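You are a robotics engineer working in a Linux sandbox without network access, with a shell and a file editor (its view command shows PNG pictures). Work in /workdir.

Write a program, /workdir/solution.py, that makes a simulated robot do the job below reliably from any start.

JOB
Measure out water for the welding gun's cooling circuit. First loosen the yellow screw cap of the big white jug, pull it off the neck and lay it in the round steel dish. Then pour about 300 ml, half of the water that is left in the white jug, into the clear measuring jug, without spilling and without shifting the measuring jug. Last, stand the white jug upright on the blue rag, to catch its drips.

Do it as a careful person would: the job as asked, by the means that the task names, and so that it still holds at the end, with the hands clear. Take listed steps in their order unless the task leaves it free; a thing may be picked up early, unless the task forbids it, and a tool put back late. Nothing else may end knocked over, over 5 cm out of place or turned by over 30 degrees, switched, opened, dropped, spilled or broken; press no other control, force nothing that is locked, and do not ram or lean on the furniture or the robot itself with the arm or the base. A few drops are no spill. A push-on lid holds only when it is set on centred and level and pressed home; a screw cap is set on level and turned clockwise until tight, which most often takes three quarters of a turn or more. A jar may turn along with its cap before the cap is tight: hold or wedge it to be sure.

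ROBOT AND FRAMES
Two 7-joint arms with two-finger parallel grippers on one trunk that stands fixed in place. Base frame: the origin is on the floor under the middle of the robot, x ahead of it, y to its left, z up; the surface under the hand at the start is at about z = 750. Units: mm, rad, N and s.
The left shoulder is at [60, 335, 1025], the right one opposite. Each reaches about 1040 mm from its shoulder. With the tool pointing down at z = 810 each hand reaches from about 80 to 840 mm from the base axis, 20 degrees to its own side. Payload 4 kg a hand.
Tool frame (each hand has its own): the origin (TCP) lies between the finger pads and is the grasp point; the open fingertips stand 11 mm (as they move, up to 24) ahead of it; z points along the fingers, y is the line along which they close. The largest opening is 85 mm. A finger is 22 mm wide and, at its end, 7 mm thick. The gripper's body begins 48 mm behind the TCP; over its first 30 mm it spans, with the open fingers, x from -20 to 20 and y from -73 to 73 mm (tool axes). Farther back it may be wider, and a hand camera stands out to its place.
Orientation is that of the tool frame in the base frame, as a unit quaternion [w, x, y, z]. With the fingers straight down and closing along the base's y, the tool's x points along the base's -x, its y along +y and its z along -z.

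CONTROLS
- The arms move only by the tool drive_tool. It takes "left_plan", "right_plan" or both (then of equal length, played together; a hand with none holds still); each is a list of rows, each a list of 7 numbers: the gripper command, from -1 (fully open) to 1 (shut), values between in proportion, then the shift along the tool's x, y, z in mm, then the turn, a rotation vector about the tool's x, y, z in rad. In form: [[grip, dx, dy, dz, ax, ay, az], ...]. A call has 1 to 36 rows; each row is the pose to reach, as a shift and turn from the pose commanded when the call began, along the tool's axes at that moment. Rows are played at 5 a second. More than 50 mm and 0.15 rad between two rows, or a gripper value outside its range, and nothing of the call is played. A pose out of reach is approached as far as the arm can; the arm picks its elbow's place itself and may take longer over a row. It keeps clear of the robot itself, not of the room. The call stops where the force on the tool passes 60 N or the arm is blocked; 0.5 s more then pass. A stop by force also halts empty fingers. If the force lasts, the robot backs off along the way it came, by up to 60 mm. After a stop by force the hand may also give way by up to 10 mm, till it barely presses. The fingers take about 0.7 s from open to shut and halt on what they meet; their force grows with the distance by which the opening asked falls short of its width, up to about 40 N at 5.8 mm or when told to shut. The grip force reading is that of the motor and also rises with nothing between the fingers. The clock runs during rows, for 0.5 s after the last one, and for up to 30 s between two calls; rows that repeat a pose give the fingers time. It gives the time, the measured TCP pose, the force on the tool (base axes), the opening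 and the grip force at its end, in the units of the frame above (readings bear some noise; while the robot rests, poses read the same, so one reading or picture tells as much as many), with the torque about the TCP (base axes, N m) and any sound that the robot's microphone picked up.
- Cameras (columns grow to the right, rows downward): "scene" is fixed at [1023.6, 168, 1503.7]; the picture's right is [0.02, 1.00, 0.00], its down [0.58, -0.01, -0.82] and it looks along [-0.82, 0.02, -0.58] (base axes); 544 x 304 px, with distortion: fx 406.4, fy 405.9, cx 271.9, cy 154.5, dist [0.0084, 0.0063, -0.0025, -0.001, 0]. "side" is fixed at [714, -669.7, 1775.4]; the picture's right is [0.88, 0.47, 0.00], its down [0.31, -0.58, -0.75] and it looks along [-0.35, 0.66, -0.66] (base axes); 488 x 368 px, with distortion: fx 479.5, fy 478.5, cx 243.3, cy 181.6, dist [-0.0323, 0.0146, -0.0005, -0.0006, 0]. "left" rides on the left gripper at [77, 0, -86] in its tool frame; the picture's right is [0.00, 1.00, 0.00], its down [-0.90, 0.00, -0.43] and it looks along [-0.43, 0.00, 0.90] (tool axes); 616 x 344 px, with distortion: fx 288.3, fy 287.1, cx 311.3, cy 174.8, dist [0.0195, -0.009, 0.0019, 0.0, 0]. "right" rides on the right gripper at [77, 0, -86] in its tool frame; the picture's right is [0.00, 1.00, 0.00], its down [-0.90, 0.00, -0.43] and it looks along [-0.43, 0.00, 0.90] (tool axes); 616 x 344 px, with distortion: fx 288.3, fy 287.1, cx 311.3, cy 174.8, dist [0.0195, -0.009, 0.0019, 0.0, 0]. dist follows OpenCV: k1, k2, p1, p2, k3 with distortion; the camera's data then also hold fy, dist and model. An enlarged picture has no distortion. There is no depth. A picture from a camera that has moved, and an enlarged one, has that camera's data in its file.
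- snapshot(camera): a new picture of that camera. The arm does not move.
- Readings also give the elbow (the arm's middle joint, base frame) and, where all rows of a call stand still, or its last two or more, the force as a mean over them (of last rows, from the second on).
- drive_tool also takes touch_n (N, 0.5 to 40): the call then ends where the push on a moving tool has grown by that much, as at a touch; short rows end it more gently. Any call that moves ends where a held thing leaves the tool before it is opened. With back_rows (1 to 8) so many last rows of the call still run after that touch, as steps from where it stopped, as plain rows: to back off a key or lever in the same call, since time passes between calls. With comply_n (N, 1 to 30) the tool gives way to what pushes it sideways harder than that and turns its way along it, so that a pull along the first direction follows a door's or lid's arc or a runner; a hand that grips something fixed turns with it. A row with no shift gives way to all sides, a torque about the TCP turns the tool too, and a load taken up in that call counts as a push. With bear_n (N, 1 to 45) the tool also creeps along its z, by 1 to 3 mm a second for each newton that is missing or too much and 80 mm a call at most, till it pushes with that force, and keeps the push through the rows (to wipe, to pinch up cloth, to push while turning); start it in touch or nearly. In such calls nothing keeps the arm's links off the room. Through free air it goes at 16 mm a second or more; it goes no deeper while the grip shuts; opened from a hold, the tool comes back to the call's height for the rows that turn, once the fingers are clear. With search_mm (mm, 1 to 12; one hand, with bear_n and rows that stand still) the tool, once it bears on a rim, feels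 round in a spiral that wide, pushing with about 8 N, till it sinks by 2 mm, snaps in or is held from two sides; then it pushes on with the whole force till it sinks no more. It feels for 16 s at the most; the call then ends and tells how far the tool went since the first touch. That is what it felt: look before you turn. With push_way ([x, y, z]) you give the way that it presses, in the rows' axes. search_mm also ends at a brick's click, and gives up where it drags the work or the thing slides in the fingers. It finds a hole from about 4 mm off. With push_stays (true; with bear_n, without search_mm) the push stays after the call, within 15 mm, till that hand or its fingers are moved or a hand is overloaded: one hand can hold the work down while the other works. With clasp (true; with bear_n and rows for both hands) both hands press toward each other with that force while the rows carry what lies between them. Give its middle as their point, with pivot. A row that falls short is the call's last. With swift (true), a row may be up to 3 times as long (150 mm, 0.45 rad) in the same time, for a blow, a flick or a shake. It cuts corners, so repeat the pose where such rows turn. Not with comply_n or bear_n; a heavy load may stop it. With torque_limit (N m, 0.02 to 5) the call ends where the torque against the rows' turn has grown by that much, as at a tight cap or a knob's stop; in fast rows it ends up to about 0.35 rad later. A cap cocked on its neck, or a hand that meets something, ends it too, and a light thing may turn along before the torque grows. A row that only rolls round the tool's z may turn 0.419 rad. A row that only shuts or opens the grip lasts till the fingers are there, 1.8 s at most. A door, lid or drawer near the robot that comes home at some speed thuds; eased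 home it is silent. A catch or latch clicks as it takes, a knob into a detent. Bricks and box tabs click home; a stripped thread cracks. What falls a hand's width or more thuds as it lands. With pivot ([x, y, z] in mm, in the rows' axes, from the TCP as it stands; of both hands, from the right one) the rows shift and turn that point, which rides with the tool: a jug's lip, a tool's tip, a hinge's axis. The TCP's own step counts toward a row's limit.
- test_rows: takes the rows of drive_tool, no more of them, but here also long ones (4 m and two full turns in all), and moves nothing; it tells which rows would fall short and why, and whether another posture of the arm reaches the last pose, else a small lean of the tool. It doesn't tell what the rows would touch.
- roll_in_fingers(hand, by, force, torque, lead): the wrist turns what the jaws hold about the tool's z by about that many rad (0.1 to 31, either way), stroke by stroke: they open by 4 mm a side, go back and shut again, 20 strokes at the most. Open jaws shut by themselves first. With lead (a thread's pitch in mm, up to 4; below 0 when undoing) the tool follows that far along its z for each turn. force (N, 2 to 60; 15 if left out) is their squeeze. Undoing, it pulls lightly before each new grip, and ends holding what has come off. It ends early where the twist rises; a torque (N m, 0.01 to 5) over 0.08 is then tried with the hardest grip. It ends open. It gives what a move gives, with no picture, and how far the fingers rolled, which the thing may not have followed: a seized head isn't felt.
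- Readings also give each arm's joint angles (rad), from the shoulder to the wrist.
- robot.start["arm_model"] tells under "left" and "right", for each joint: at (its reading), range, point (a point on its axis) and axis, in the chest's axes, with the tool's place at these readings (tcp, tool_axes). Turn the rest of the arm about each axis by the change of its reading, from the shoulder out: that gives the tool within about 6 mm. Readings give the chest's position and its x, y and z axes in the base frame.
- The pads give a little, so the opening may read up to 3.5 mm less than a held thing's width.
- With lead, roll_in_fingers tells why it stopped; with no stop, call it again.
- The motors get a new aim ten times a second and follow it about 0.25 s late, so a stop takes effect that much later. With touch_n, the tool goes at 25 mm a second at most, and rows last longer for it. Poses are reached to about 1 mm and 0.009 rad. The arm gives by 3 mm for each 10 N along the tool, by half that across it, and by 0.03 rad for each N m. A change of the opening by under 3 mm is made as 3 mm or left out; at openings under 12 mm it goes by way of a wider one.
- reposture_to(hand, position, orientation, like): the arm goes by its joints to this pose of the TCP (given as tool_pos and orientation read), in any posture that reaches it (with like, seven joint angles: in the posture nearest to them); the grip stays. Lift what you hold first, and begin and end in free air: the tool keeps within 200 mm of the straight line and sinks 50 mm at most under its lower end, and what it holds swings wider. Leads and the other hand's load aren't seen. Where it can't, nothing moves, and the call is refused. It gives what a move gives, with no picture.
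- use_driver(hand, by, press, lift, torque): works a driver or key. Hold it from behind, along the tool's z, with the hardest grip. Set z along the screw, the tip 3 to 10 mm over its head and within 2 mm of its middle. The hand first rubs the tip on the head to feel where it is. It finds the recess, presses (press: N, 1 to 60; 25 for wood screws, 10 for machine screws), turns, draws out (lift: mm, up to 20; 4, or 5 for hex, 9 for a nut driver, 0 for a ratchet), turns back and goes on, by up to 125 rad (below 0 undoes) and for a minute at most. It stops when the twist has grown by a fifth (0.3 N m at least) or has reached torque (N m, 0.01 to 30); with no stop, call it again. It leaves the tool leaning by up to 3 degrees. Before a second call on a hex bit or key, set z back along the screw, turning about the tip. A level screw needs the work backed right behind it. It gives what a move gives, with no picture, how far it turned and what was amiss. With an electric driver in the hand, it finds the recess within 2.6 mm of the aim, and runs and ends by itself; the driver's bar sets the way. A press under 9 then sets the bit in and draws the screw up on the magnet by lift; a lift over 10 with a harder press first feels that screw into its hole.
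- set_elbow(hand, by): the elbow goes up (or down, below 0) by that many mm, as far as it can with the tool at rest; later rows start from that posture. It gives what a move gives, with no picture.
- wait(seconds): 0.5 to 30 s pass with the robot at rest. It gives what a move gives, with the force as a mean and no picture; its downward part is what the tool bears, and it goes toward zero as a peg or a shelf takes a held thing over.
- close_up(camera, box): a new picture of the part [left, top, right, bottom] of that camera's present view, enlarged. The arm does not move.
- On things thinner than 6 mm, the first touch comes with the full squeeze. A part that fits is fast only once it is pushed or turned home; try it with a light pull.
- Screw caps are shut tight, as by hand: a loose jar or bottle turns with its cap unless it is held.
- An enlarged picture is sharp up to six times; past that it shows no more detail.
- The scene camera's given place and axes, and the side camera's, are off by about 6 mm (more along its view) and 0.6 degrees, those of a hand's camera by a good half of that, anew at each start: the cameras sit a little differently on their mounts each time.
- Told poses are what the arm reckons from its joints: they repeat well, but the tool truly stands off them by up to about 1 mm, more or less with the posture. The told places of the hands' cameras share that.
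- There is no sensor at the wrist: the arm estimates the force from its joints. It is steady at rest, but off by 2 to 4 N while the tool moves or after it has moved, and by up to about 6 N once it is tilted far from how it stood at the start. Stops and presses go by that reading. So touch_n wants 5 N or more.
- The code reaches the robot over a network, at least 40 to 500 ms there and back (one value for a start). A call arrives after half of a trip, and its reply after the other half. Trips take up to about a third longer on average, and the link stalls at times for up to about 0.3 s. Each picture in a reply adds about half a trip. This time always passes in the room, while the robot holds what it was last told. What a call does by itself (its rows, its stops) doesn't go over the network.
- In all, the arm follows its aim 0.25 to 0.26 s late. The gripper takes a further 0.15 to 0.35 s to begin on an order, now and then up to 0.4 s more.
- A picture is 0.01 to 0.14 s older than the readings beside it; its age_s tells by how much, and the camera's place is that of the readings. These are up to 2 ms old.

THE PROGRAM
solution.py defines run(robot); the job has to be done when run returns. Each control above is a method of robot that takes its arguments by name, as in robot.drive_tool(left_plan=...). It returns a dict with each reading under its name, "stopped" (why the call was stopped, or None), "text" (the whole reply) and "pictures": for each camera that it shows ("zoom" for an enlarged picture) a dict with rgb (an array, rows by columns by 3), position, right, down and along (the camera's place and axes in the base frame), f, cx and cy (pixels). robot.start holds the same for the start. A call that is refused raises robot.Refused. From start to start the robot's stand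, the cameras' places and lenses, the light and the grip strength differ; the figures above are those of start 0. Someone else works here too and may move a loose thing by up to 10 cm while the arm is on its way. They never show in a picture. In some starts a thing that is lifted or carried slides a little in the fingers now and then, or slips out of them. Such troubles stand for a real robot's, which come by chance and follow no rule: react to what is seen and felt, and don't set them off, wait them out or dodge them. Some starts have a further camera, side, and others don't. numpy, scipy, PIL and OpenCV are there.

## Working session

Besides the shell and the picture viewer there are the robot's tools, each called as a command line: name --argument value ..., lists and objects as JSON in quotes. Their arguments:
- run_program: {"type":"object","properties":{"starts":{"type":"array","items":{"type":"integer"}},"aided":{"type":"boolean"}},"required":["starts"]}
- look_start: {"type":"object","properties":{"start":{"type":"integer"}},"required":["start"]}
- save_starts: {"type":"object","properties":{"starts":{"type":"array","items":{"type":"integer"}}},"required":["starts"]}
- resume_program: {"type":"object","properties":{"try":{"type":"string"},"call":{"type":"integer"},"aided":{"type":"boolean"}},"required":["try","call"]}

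Start 0 reads:
clock: 0.0
left_tool_pos: [360.9, 406.2, 1202.9]
left_orientation: [0.0, 0.0, 1.0, 0.0]
left_wrist_force: [0.0, 0.0, 0.0]
left_ft_torque: [0.0, 0.0, 0.0]
left_grip_width: 85.3
left_grip_force: 0.1
left_joint angles: [0.061, -0.002, 0.314, 1.358, 0.0, 1.785, -2.887]
left_elbow: [62.0, 335.9, 1446.0]
right_tool_pos: [374.6, -33.8, 1129.2]
right_orientation: [0.0, -0.001, 1.0, 0.0]
right_wrist_force: [0.0, 0.0, 0.0]
right_ft_torque: [0.0, 0.0, 0.0]
right_grip_width: 85.3
right_grip_force: 0.0
right_joint angles: [0.737, 0.283, -0.023, 1.257, 0.007, 1.6, 2.386]
right_elbow: [150.9, -255.0, 1428.8]
chest position: [-0.1, -0.1, 1024.7]
chest axes: [[1.0, -0.0002, 0.0], [0.0002, 1.0, 0.0], [0.0, 0.0, 1.0]]
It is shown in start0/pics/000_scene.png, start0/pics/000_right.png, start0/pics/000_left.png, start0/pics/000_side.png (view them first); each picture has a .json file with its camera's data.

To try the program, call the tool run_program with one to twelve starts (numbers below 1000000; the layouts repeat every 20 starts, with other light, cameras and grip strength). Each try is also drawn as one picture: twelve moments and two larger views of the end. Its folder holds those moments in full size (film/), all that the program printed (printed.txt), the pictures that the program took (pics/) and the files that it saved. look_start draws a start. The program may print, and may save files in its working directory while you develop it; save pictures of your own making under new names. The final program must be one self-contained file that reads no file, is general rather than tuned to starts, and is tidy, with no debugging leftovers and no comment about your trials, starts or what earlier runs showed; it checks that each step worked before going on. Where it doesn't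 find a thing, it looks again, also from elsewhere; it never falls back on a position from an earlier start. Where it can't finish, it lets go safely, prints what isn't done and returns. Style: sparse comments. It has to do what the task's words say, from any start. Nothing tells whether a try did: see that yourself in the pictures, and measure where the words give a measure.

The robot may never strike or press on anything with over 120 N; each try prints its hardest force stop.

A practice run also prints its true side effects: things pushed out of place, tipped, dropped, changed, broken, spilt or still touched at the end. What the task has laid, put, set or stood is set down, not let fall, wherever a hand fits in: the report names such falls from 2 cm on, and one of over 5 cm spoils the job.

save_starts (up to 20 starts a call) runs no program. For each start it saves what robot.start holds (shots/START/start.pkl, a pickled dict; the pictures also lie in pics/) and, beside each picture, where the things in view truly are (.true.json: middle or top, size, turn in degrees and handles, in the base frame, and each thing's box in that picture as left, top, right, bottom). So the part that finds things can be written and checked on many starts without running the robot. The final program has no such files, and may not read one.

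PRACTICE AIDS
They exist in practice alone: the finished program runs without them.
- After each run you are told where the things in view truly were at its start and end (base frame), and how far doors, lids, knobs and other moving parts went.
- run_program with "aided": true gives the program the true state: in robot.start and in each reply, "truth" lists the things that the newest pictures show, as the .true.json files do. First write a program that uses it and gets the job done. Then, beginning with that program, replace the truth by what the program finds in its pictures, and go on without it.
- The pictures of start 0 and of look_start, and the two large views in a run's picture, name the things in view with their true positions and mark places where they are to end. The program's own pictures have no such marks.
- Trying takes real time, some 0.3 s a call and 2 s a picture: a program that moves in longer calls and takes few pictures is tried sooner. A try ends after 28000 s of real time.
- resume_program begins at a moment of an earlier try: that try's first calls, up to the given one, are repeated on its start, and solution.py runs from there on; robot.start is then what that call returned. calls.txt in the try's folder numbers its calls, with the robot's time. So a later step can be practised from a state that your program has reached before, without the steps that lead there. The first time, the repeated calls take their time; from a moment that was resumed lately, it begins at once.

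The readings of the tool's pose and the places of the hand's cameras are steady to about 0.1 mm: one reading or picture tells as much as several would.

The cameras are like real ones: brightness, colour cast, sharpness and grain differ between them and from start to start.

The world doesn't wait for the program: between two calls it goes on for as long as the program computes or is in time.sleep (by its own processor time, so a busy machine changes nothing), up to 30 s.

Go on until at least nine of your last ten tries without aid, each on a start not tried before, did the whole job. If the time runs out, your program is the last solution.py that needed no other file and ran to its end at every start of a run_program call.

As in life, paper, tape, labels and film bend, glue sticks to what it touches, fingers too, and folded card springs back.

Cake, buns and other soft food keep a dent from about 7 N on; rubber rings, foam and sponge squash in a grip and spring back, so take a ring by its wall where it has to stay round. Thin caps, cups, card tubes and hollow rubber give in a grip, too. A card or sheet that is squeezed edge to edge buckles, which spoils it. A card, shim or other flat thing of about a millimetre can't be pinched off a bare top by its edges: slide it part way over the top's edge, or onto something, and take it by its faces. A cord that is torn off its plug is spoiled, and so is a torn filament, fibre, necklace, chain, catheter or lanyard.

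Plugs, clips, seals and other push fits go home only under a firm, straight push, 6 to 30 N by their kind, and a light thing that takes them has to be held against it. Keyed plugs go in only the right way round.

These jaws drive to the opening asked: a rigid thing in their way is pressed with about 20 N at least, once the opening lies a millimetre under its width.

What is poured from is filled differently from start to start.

```bash
cd /workdir; ls -laR . | head -50; cat start0/pics/*.json; nproc; free -g; python3 -c "import cv2, scipy, numpy; print(cv2.__version__, scipy.__version__, numpy.__version__)"; python3 --version
```

```text
.:
total 16
drwxr-xr-x  4 agent agent 4096 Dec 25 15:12 .
drwxr-xr-x 22 root  root  4096 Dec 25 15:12 ..
drwxr-xr-x  2 agent agent 4096 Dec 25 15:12 pics
drwxr-xr-x  3 agent agent 4096 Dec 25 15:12 start0

./pics:
total 8
drwxr-xr-x 2 agent agent 4096 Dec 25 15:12 .
drwxr-xr-x 4 agent agent 4096 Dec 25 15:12 ..

./start0:
total 12
drwxr-xr-x 3 agent agent 4096 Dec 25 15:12 .
drwxr-xr-x 4 agent agent 4096 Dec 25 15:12 ..
drwxr-xr-x 2 agent agent 4096 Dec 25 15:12 pics

./start0/pics:
total 1000
drwxr-xr-x 2 agent agent   4096 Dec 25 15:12 .
drwxr-xr-x 3 agent agent   4096 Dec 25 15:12 ..
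-rw-r--r-- 1 agent agent    263 Jan  1  1970 000_left.json
-rw-r--r-- 1 agent agent 262425 Jan  1  1970 000_left.png
-rw-r--r-- 1 agent agent    265 Jan  1  1970 000_right.json
-rw-r--r-- 1 agent agent 242784 Jan  1  1970 000_right.png
-rw-r--r-- 1 agent agent    274 Jan  1  1970 000_scene.json
-rw-r--r-- 1 agent agent 242213 Jan  1  1970 000_scene.png
-rw-r--r-- 1 agent agent    275 Jan  1  1970 000_side.json
-rw-r--r-- 1 agent agent 238456 Jan  1  1970 000_side.png
{"position": [284.7, 406.2, 1288.6], "right": [0.0005, 1.0, -0.0019], "down": [0.9029, 0.0003, 0.43], "along": [0.43, -0.0019, -0.9029], "f": 288.3, "cx": 311.3, "cy": 174.8, "fy": 287.1, "dist": [0.0195, -0.009, 0.0019, 0.0, 0], "model": "radial", "age_s": 0.05}{"position": [297.1, -34.7, 1215.0], "right": [-0.0012, 1.0, -0.0006], "down": [0.9025, 0.0013, 0.4306], "along": [0.4306, 0.0, -0.9025], "f": 288.3, "cx": 311.3, "cy": 174.8, "fy": 287.1, "dist": [0.0195, -0.009, 0.0019, 0.0, 0], "model": "radial", "age_s": 0.035}{"position": [1023.6, 168.0, 1503.7], "right": [0.0228, 0.9997, 0.0], "down": [0.5773, -0.0132, -0.8164], "along": [-0.8162, 0.0186, -0.5775], "f": 406.4, "cx": 271.9, "cy": 154.5, "fy": 405.9, "dist": [0.0084, 0.0063, -0.0025, -0.001, 0], "model": "radial", "age_s": 0.055}{"position": [714.0, -669.7, 1775.4], "right": [0.8811, 0.4729, 0.0], "down": [0.3138, -0.5847, -0.7481], "along": [-0.3538, 0.6592, -0.6636], "f": 479.5, "cx": 243.3, "cy": 181.6, "fy": 478.5, "dist": [-0.0323, 0.0146, -0.0005, -0.0006, 0], "model": "radial", "age_s": 0.05}2
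               total        used        free      shared  buff/cache   available
Mem:               3           0           3           0           0           3
Swap:              0           0           0
4.12.0 1.16.1 2.3.5
Python 3.13.15
```

View /workdir/start0/pics/000_scene.png

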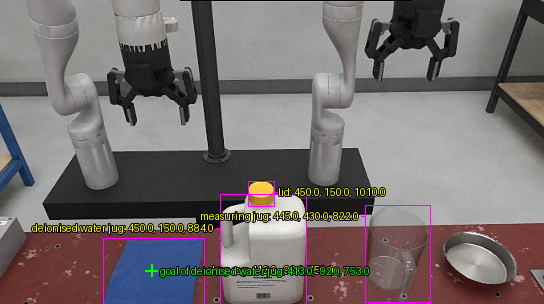

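View /workdir/start0/pics/000_right.png

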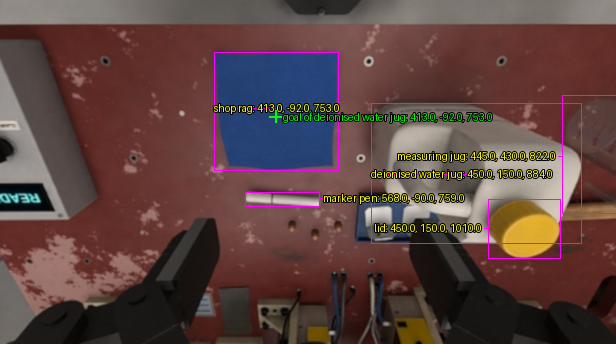

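View /workdir/start0/pics/000_left.png

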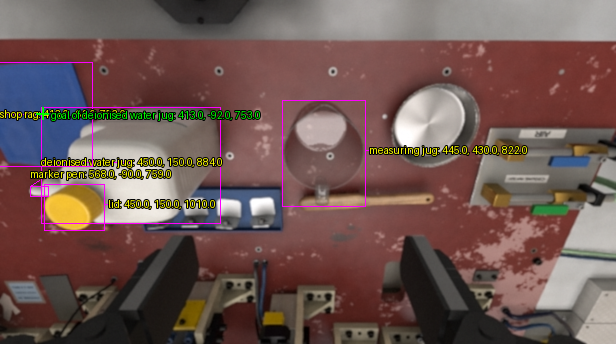

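View /workdir/start0/pics/000_side.png

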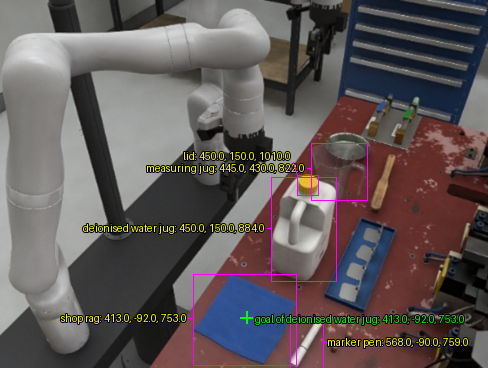

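save_starts --starts '[0,1,2,3,4,5,6,7,8,9,10,11,12,13,14,15,16,17,18,19]'

```text
shots/0: start.pkl, pics/000_scene.true.json, pics/000_right.true.json, pics/000_left.true.json, pics/000_side.true.json
shots/1: start.pkl, pics/000_scene.true.json, pics/000_right.true.json, pics/000_left.true.json, pics/000_side.true.json
shots/2: start.pkl, pics/000_scene.true.json, pics/000_right.true.json, pics/000_left.true.json, pics/000_side.true.json
shots/3: start.pkl, pics/000_scene.true.json, pics/000_right.true.json, pics/000_left.true.json, pics/000_side.true.json
shots/4: start.pkl, pics/000_scene.true.json, pics/000_right.true.json, pics/000_left.true.json, pics/000_side.true.json
shots/5: start.pkl, pics/000_scene.true.json, pics/000_right.true.json, pics/000_left.true.json, pics/000_side.true.json
shots/6: start.pkl, pics/000_scene.true.json, pics/000_right.true.json, pics/000_left.true.json, pics/000_side.true.json
shots/7: start.pkl, pics/000_scene.true.json, pics/000_right.true.json, pics/000_left.true.json, pics/000_side.true.json
shots/8: start.pkl, pics/000_scene.true.json, pics/000_right.true.json, pics/000_left.true.json, pics/000_side.true.json
shots/9: start.pkl, pics/000_scene.true.json, pics/000_right.true.json, pics/000_left.true.json, pics/000_side.true.json
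shots/10: start.pkl, pics/000_scene.true.json, pics/000_right.true.json, pics/000_left.true.json, pics/000_side.true.json
shots/11: start.pkl, pics/000_scene.true.json, pics/000_right.true.json, pics/000_left.true.json, pics/000_side.true.json
shots/12: start.pkl, pics/000_scene.true.json, pics/000_right.true.json, pics/000_left.true.json, pics/000_side.true.json
shots/13: start.pkl, pics/000_scene.true.json, pics/000_right.true.json, pics/000_left.true.json, pics/000_side.true.json
shots/14: start.pkl, pics/000_scene.true.json, pics/000_right.true.json, pics/000_left.true.json, pics/000_side.true.json
shots/15: start.pkl, pics/000_scene.true.json, pics/000_right.true.json, pics/000_left.true.json, pics/000_side.true.json
shots/16: start.pkl, pics/000_scene.true.json, pics/000_right.true.json, pics/000_left.true.json, pics/000_side.true.json
shots/17: start.pkl, pics/000_scene.true.json, pics/000_right.true.json, pics/000_left.true.json, pics/000_side.true.json
shots/18: start.pkl, pics/000_scene.true.json, pics/000_right.true.json, pics/000_left.true.json, pics/000_side.true.json
shots/19: start.pkl, pics/000_scene.true.json, pics/000_right.true.json, pics/000_left.true.json, pics/000_side.true.json
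```

```bash
cd /workdir; ls -R shots/0; for c in scene right left side; do cat shots/0/pics/000_$c.true.json; echo; done; python3 -c "
import pickle
s=pickle.load(open('shots/0/start.pkl','rb'))
for k,v in s.items():
    if k=='pictures':
        for c,p in v.items(): print(c,{a:(b if a!='rgb' else b.shape) for a,b in p.items()})
    else: print(k,repr(v))
"
```

```text
shots/0:
pics
start.pkl

shots/0/pics:
000_left.json
000_left.png
000_left.true.json
000_right.json
000_right.png
000_right.true.json
000_scene.json
000_scene.png
000_scene.true.json
000_side.json
000_side.png
000_side.true.json
{"time_s": 0.0, "things": [{"name": "deionised water jug", "centre": [450.0, 150.0, 884.0], "size": [170.0, 118.0, 268.0], "yaw": -90.0, "tilt": 0, "foot_top_z": [750.0, 1018.0], "handles": [[450.0, 80.0, 921.0]], "box": [220, 194, 306, 306]}, {"name": "measuring jug", "centre": [445.0, 430.0, 822.0], "size": [173.0, 120.0, 145.0], "yaw": 0.0, "tilt": 0, "foot_top_z": [750.0, 895.0], "handles": [[525.0, 430.0, 830.0]], "box": [365, 205, 430, 302]}, {"name": "shop rag", "centre": [413.0, -92.0, 753.0], "corners": [[503.0, -183.0, 755.0], [503.0, 2.0, 753.0], [316.0, 2.0, 753.0], [317.0, -183.0, 753.0]], "top_z": 755.0, "own_corners": [[316.0, 2.0, 753.0], [317.0, -183.0, 753.0], [503.0, -183.0, 755.0], [503.0, 2.0, 753.0]], "lies_open": 1.0, "box": [103, 238, 204, 308]}, {"name": "lid", "centre": [450.0, 150.0, 1010.0], "size": [48.0, 48.0, 22.0], "yaw": -90.0, "tilt": 0, "foot_top_z": [999.0, 1021.0], "box": [248, 181, 274, 206]}, {"name": "marker pen", "centre": [568.0, -90.0, 759.0], "size": [135.0, 20.0, 18.0], "yaw": -95.0, "tilt": 0, "foot_top_z": [750.0, 768.0]}]}
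{"time_s": 0.0, "things": [{"name": "deionised water jug", "centre": [450.0, 150.0, 884.0], "size": [170.0, 118.0, 268.0], "yaw": -90.0, "tilt": 0, "foot_top_z": [750.0, 1018.0], "handles": [[450.0, 80.0, 921.0]], "box": [371, 103, 581, 243]}, {"name": "measuring jug", "centre": [445.0, 430.0, 822.0], "size": [173.0, 120.0, 145.0], "yaw": 0.0, "tilt": 0, "foot_top_z": [750.0, 895.0], "handles": [[525.0, 430.0, 830.0]], "box": [562, 95, 626, 213]}, {"name": "shop rag", "centre": [413.0, -92.0, 753.0], "corners": [[503.0, -183.0, 755.0], [503.0, 2.0, 753.0], [316.0, 2.0, 753.0], [317.0, -183.0, 753.0]], "top_z": 755.0, "own_corners": [[316.0, 2.0, 753.0], [317.0, -183.0, 753.0], [503.0, -183.0, 755.0], [503.0, 2.0, 753.0]], "lies_open": 1.0, "box": [214, 52, 338, 170]}, {"name": "lid", "centre": [450.0, 150.0, 1010.0], "size": [48.0, 48.0, 22.0], "yaw": -90.0, "tilt": 0, "foot_top_z": [999.0, 1021.0], "box": [488, 199, 560, 258]}, {"name": "marker pen", "centre": [568.0, -90.0, 759.0], "size": [135.0, 20.0, 18.0], "yaw": -95.0, "tilt": 0, "foot_top_z": [750.0, 768.0], "box": [245, 192, 319, 206]}]}
{"time_s": 0.0, "things": [{"name": "deionised water jug", "centre": [450.0, 150.0, 884.0], "size": [170.0, 118.0, 268.0], "yaw": -90.0, "tilt": 0, "foot_top_z": [750.0, 1018.0], "handles": [[450.0, 80.0, 921.0]], "box": [41, 107, 220, 223]}, {"name": "measuring jug", "centre": [445.0, 430.0, 822.0], "size": [173.0, 120.0, 145.0], "yaw": 0.0, "tilt": 0, "foot_top_z": [750.0, 895.0], "handles": [[525.0, 430.0, 830.0]], "box": [282, 100, 365, 206]}, {"name": "shop rag", "centre": [413.0, -92.0, 753.0], "corners": [[503.0, -183.0, 755.0], [503.0, 2.0, 753.0], [316.0, 2.0, 753.0], [317.0, -183.0, 753.0]], "top_z": 755.0, "own_corners": [[316.0, 2.0, 753.0], [317.0, -183.0, 753.0], [503.0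, -183.0, 755.0], [503.0, 2.0, 753.0]], "lies_open": 1.0, "box": [-4, 62, 92, 166]}, {"name": "lid", "centre": [450.0, 150.0, 1010.0], "size": [48.0, 48.0, 22.0], "yaw": -90.0, "tilt": 0, "foot_top_z": [999.0, 1021.0], "box": [44, 184, 104, 230]}, {"name": "marker pen", "centre": [568.0, -90.0, 759.0], "size": [135.0, 20.0, 18.0], "yaw": -95.0, "tilt": 0, "foot_top_z": [750.0, 768.0], "box": [30, 186, 48, 196]}]}
{"time_s": 0.0, "things": [{"name": "deionised water jug", "centre": [450.0, 150.0, 884.0], "size": [170.0, 118.0, 268.0], "yaw": -90.0, "tilt": 0, "foot_top_z": [750.0, 1018.0], "handles": [[450.0, 80.0, 921.0]], "box": [271, 177, 336, 281]}, {"name": "measuring jug", "centre": [445.0, 430.0, 822.0], "size": [173.0, 120.0, 145.0], "yaw": 0.0, "tilt": 0, "foot_top_z": [750.0, 895.0], "handles": [[525.0, 430.0, 830.0]], "box": [311, 143, 367, 200]}, {"name": "shop rag", "centre": [413.0, -92.0, 753.0], "corners": [[503.0, -183.0, 755.0], [503.0, 2.0, 753.0], [316.0, 2.0, 753.0], [317.0, -183.0, 753.0]], "top_z": 755.0, "own_corners": [[316.0, 2.0, 753.0], [317.0, -183.0, 753.0], [503.0, -183.0, 755.0], [503.0, 2.0, 753.0]], "lies_open": 1.0, "box": [193, 274, 296, 365]}, {"name": "lid", "centre": [450.0, 150.0, 1010.0], "size": [48.0, 48.0, 22.0], "yaw": -90.0, "tilt": 0, "foot_top_z": [999.0, 1021.0], "box": [297, 175, 318, 195]}, {"name": "marker pen", "centre": [568.0, -90.0, 759.0], "size": [135.0, 20.0, 18.0], "yaw": -95.0, "tilt": 0, "foot_top_z": [750.0, 768.0], "box": [290, 319, 323, 368]}]}
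stopped None
text 'clock: 0.0\nleft_tool_pos: [360.9, 406.2, 1202.9]\nleft_orientation: [0.0, 0.0, 1.0, 0.0]\nleft_wrist_force: [0.0, 0.0, 0.0]\nleft_ft_torque: [0.0, 0.0, 0.0]\nleft_grip_width: 85.3\nleft_grip_force: 0.1\nleft_joint angles: [0.061, -0.002, 0.314, 1.358, 0.0, 1.785, -2.887]\nleft_elbow: [62.0, 335.9, 1446.0]\nright_tool_pos: [374.6, -33.8, 1129.2]\nright_orientation: [0.0, -0.001, 1.0, 0.0]\nright_wrist_force: [0.0, 0.0, 0.0]\nright_ft_torque: [0.0, 0.0, 0.0]\nright_grip_width: 85.3\nright_grip_force: 0.0\nright_joint angles: [0.737, 0.283, -0.023, 1.257, 0.007, 1.6, 2.386]\nright_elbow: [150.9, -255.0, 1428.8]\nchest position: [-0.1, -0.1, 1024.7]\nchest axes: [[1.0, -0.0002, 0.0], [0.0002, 1.0, 0.0], [0.0, 0.0, 1.0]]'
clock 0.0
left_tool_pos [360.9, 406.2, 1202.9]
left_orientation [0.0, 0.0, 1.0, 0.0]
left_wrist_force [0.0, 0.0, 0.0]
left_ft_torque [0.0, 0.0, 0.0]
left_grip_width 85.3
left_grip_force 0.1
left_joint angles [0.061, -0.002, 0.314, 1.358, 0.0, 1.785, -2.887]
left_elbow [62.0, 335.9, 1446.0]
right_tool_pos [374.6, -33.8, 1129.2]
right_orientation [0.0, -0.001, 1.0, 0.0]
right_wrist_force [0.0, 0.0, 0.0]
right_ft_torque [0.0, 0.0, 0.0]
right_grip_width 85.3
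right_grip_force 0.0
right_joint angles [0.737, 0.283, -0.023, 1.257, 0.007, 1.6, 2.386]
right_elbow [150.9, -255.0, 1428.8]
chest position [-0.1, -0.1, 1024.7]
chest axes [[1.0, -0.0002, 0.0], [0.0002, 1.0, 0.0], [0.0, 0.0, 1.0]]
scene {'position': array([1023.6,  168. , 1503.7]), 'right': array([0.0228, 0.9997, 0.    ]), 'down': array([ 0.5773, -0.0132, -0.8164]), 'along': array([-0.8162,  0.0186, -0.5775]), 'f': 406.4, 'cx': 271.9, 'cy': 154.5, 'fy': 405.9, 'dist': array([ 0.0084,  0.0063, -0.0025, -0.001 ,  0.    ]), 'model': 'radial', 'age_s': 0.055, 'rgb': (304, 544, 3)}
right {'position': array([ 297.1,  -34.7, 1215. ]), 'right': array([-1.2e-03,  1.0e+00, -6.0e-04]), 'down': array([0.9025, 0.0013, 0.4306]), 'along': array([ 0.4306,  0.    , -0.9025]), 'f': 288.3, 'cx': 311.3, 'cy': 174.8, 'fy': 287.1, 'dist': array([ 0.0195, -0.009 ,  0.0019,  0.    ,  0.    ]), 'model': 'radial', 'age_s': 0.035, 'rgb': (344, 616, 3)}
left {'position': array([ 284.7,  406.2, 1288.6]), 'right': array([ 5.0e-04,  1.0e+00, -1.9e-03]), 'down': array([9.029e-01, 3.000e-04, 4.300e-01]), 'along': array([ 0.43  , -0.0019, -0.9029]), 'f': 288.3, 'cx': 311.3, 'cy': 174.8, 'fy': 287.1, 'dist': array([ 0.0195, -0.009 ,  0.0019,  0.    ,  0.    ]), 'model': 'radial', 'age_s': 0.05, 'rgb': (344, 616, 3)}
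side {'position': array([ 714. , -669.7, 1775.4]), 'right': array([0.8811, 0.4729, 0.    ]), 'down': array([ 0.3138, -0.5847, -0.7481]), 'along': array([-0.3538,  0.6592, -0.6636]), 'f': 479.5, 'cx': 243.3, 'cy': 181.6, 'fy': 478.5, 'dist': array([-0.0323,  0.0146, -0.0005, -0.0006,  0.    ]), 'model': 'radial', 'age_s': 0.05, 'rgb': (368, 488, 3)}
arm_model {'left': {'at': [0.06021, -0.00122, 0.31451, 1.35787, 0.0, 1.78477, -2.8873], 'range': [[-3.05433, 3.05433], [-2.19911, 2.19911], [-3.05433, 3.05433], [0.03491, 2.53073], [-3.05433, 3.05433], [-2.04204, 2.04204], [-3.05433, 3.05433]], 'point': [[60.0, 330.0, -128.4], [60.3, 335.4, 0.0], [60.5, 341.7, 210.4], [61.8, 335.6, 420.8], [260.6, 380.7, 465.0], [360.8, 406.5, 487.5], [360.8, 406.3, 320.1]], 'axis': [[0.0, 0.0, -1.0], [0.0602, 0.9982, 0.0], [-0.0011, 0.0001, 1.0], [-0.2515, 0.9679, -0.0004], [0.9458, 0.2458, 0.2123], [-0.2515, 0.9679, -0.0004], [0.0, -0.0004, -1.0]], 'slides': [False, False, False, False, False, False, False], 'tcp': [360.8, 406.2, 178.0], 'tool_axes': [[-1.0, 0.0001, 0.0], [0.0001, 1.0, -0.0004], [0.0, -0.0004, -1.0]]}, 'right': {'at': [0.73618, 0.28344, -0.02286, 1.25629, 0.00628, 1.60099, 2.38552], 'range': [[-3.05433, 3.05433], [-2.19911, 2.19911], [-3.05433, 3.05433], [0.03491, 2.53073], [-3.05433, 3.05433], [-2.04204, 2.04204], [-3.05433, 3.05433]], 'point': [[60.0, -330.0, -128.4], [63.6, -334.0, 0.0], [111.5, -299.2, 202.0], [150.7, -255.1, 404.0], [297.6, -107.3, 410.6], [374.4, -34.4, 413.9], [374.4, -34.1, 246.4]], 'axis': [[0.0, 0.0, 1.0], [-0.6714, 0.7411, 0.0], [-0.2072, -0.1877, -0.9601], [-0.6875, 0.7261, 0.0064], [-0.7259, -0.6871, -0.0312], [-0.6874, 0.7263, 0.0002], [-0.0007, -0.0008, 1.0]], 'slides': [False, False, False, False, False, False, False], 'tcp': [374.5, -34.0, 104.4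], 'tool_axes': [[-1.0, -0.0019, -0.0007], [-0.0019, 1.0, 0.0008], [0.0007, 0.0008, -1.0]]}}
```

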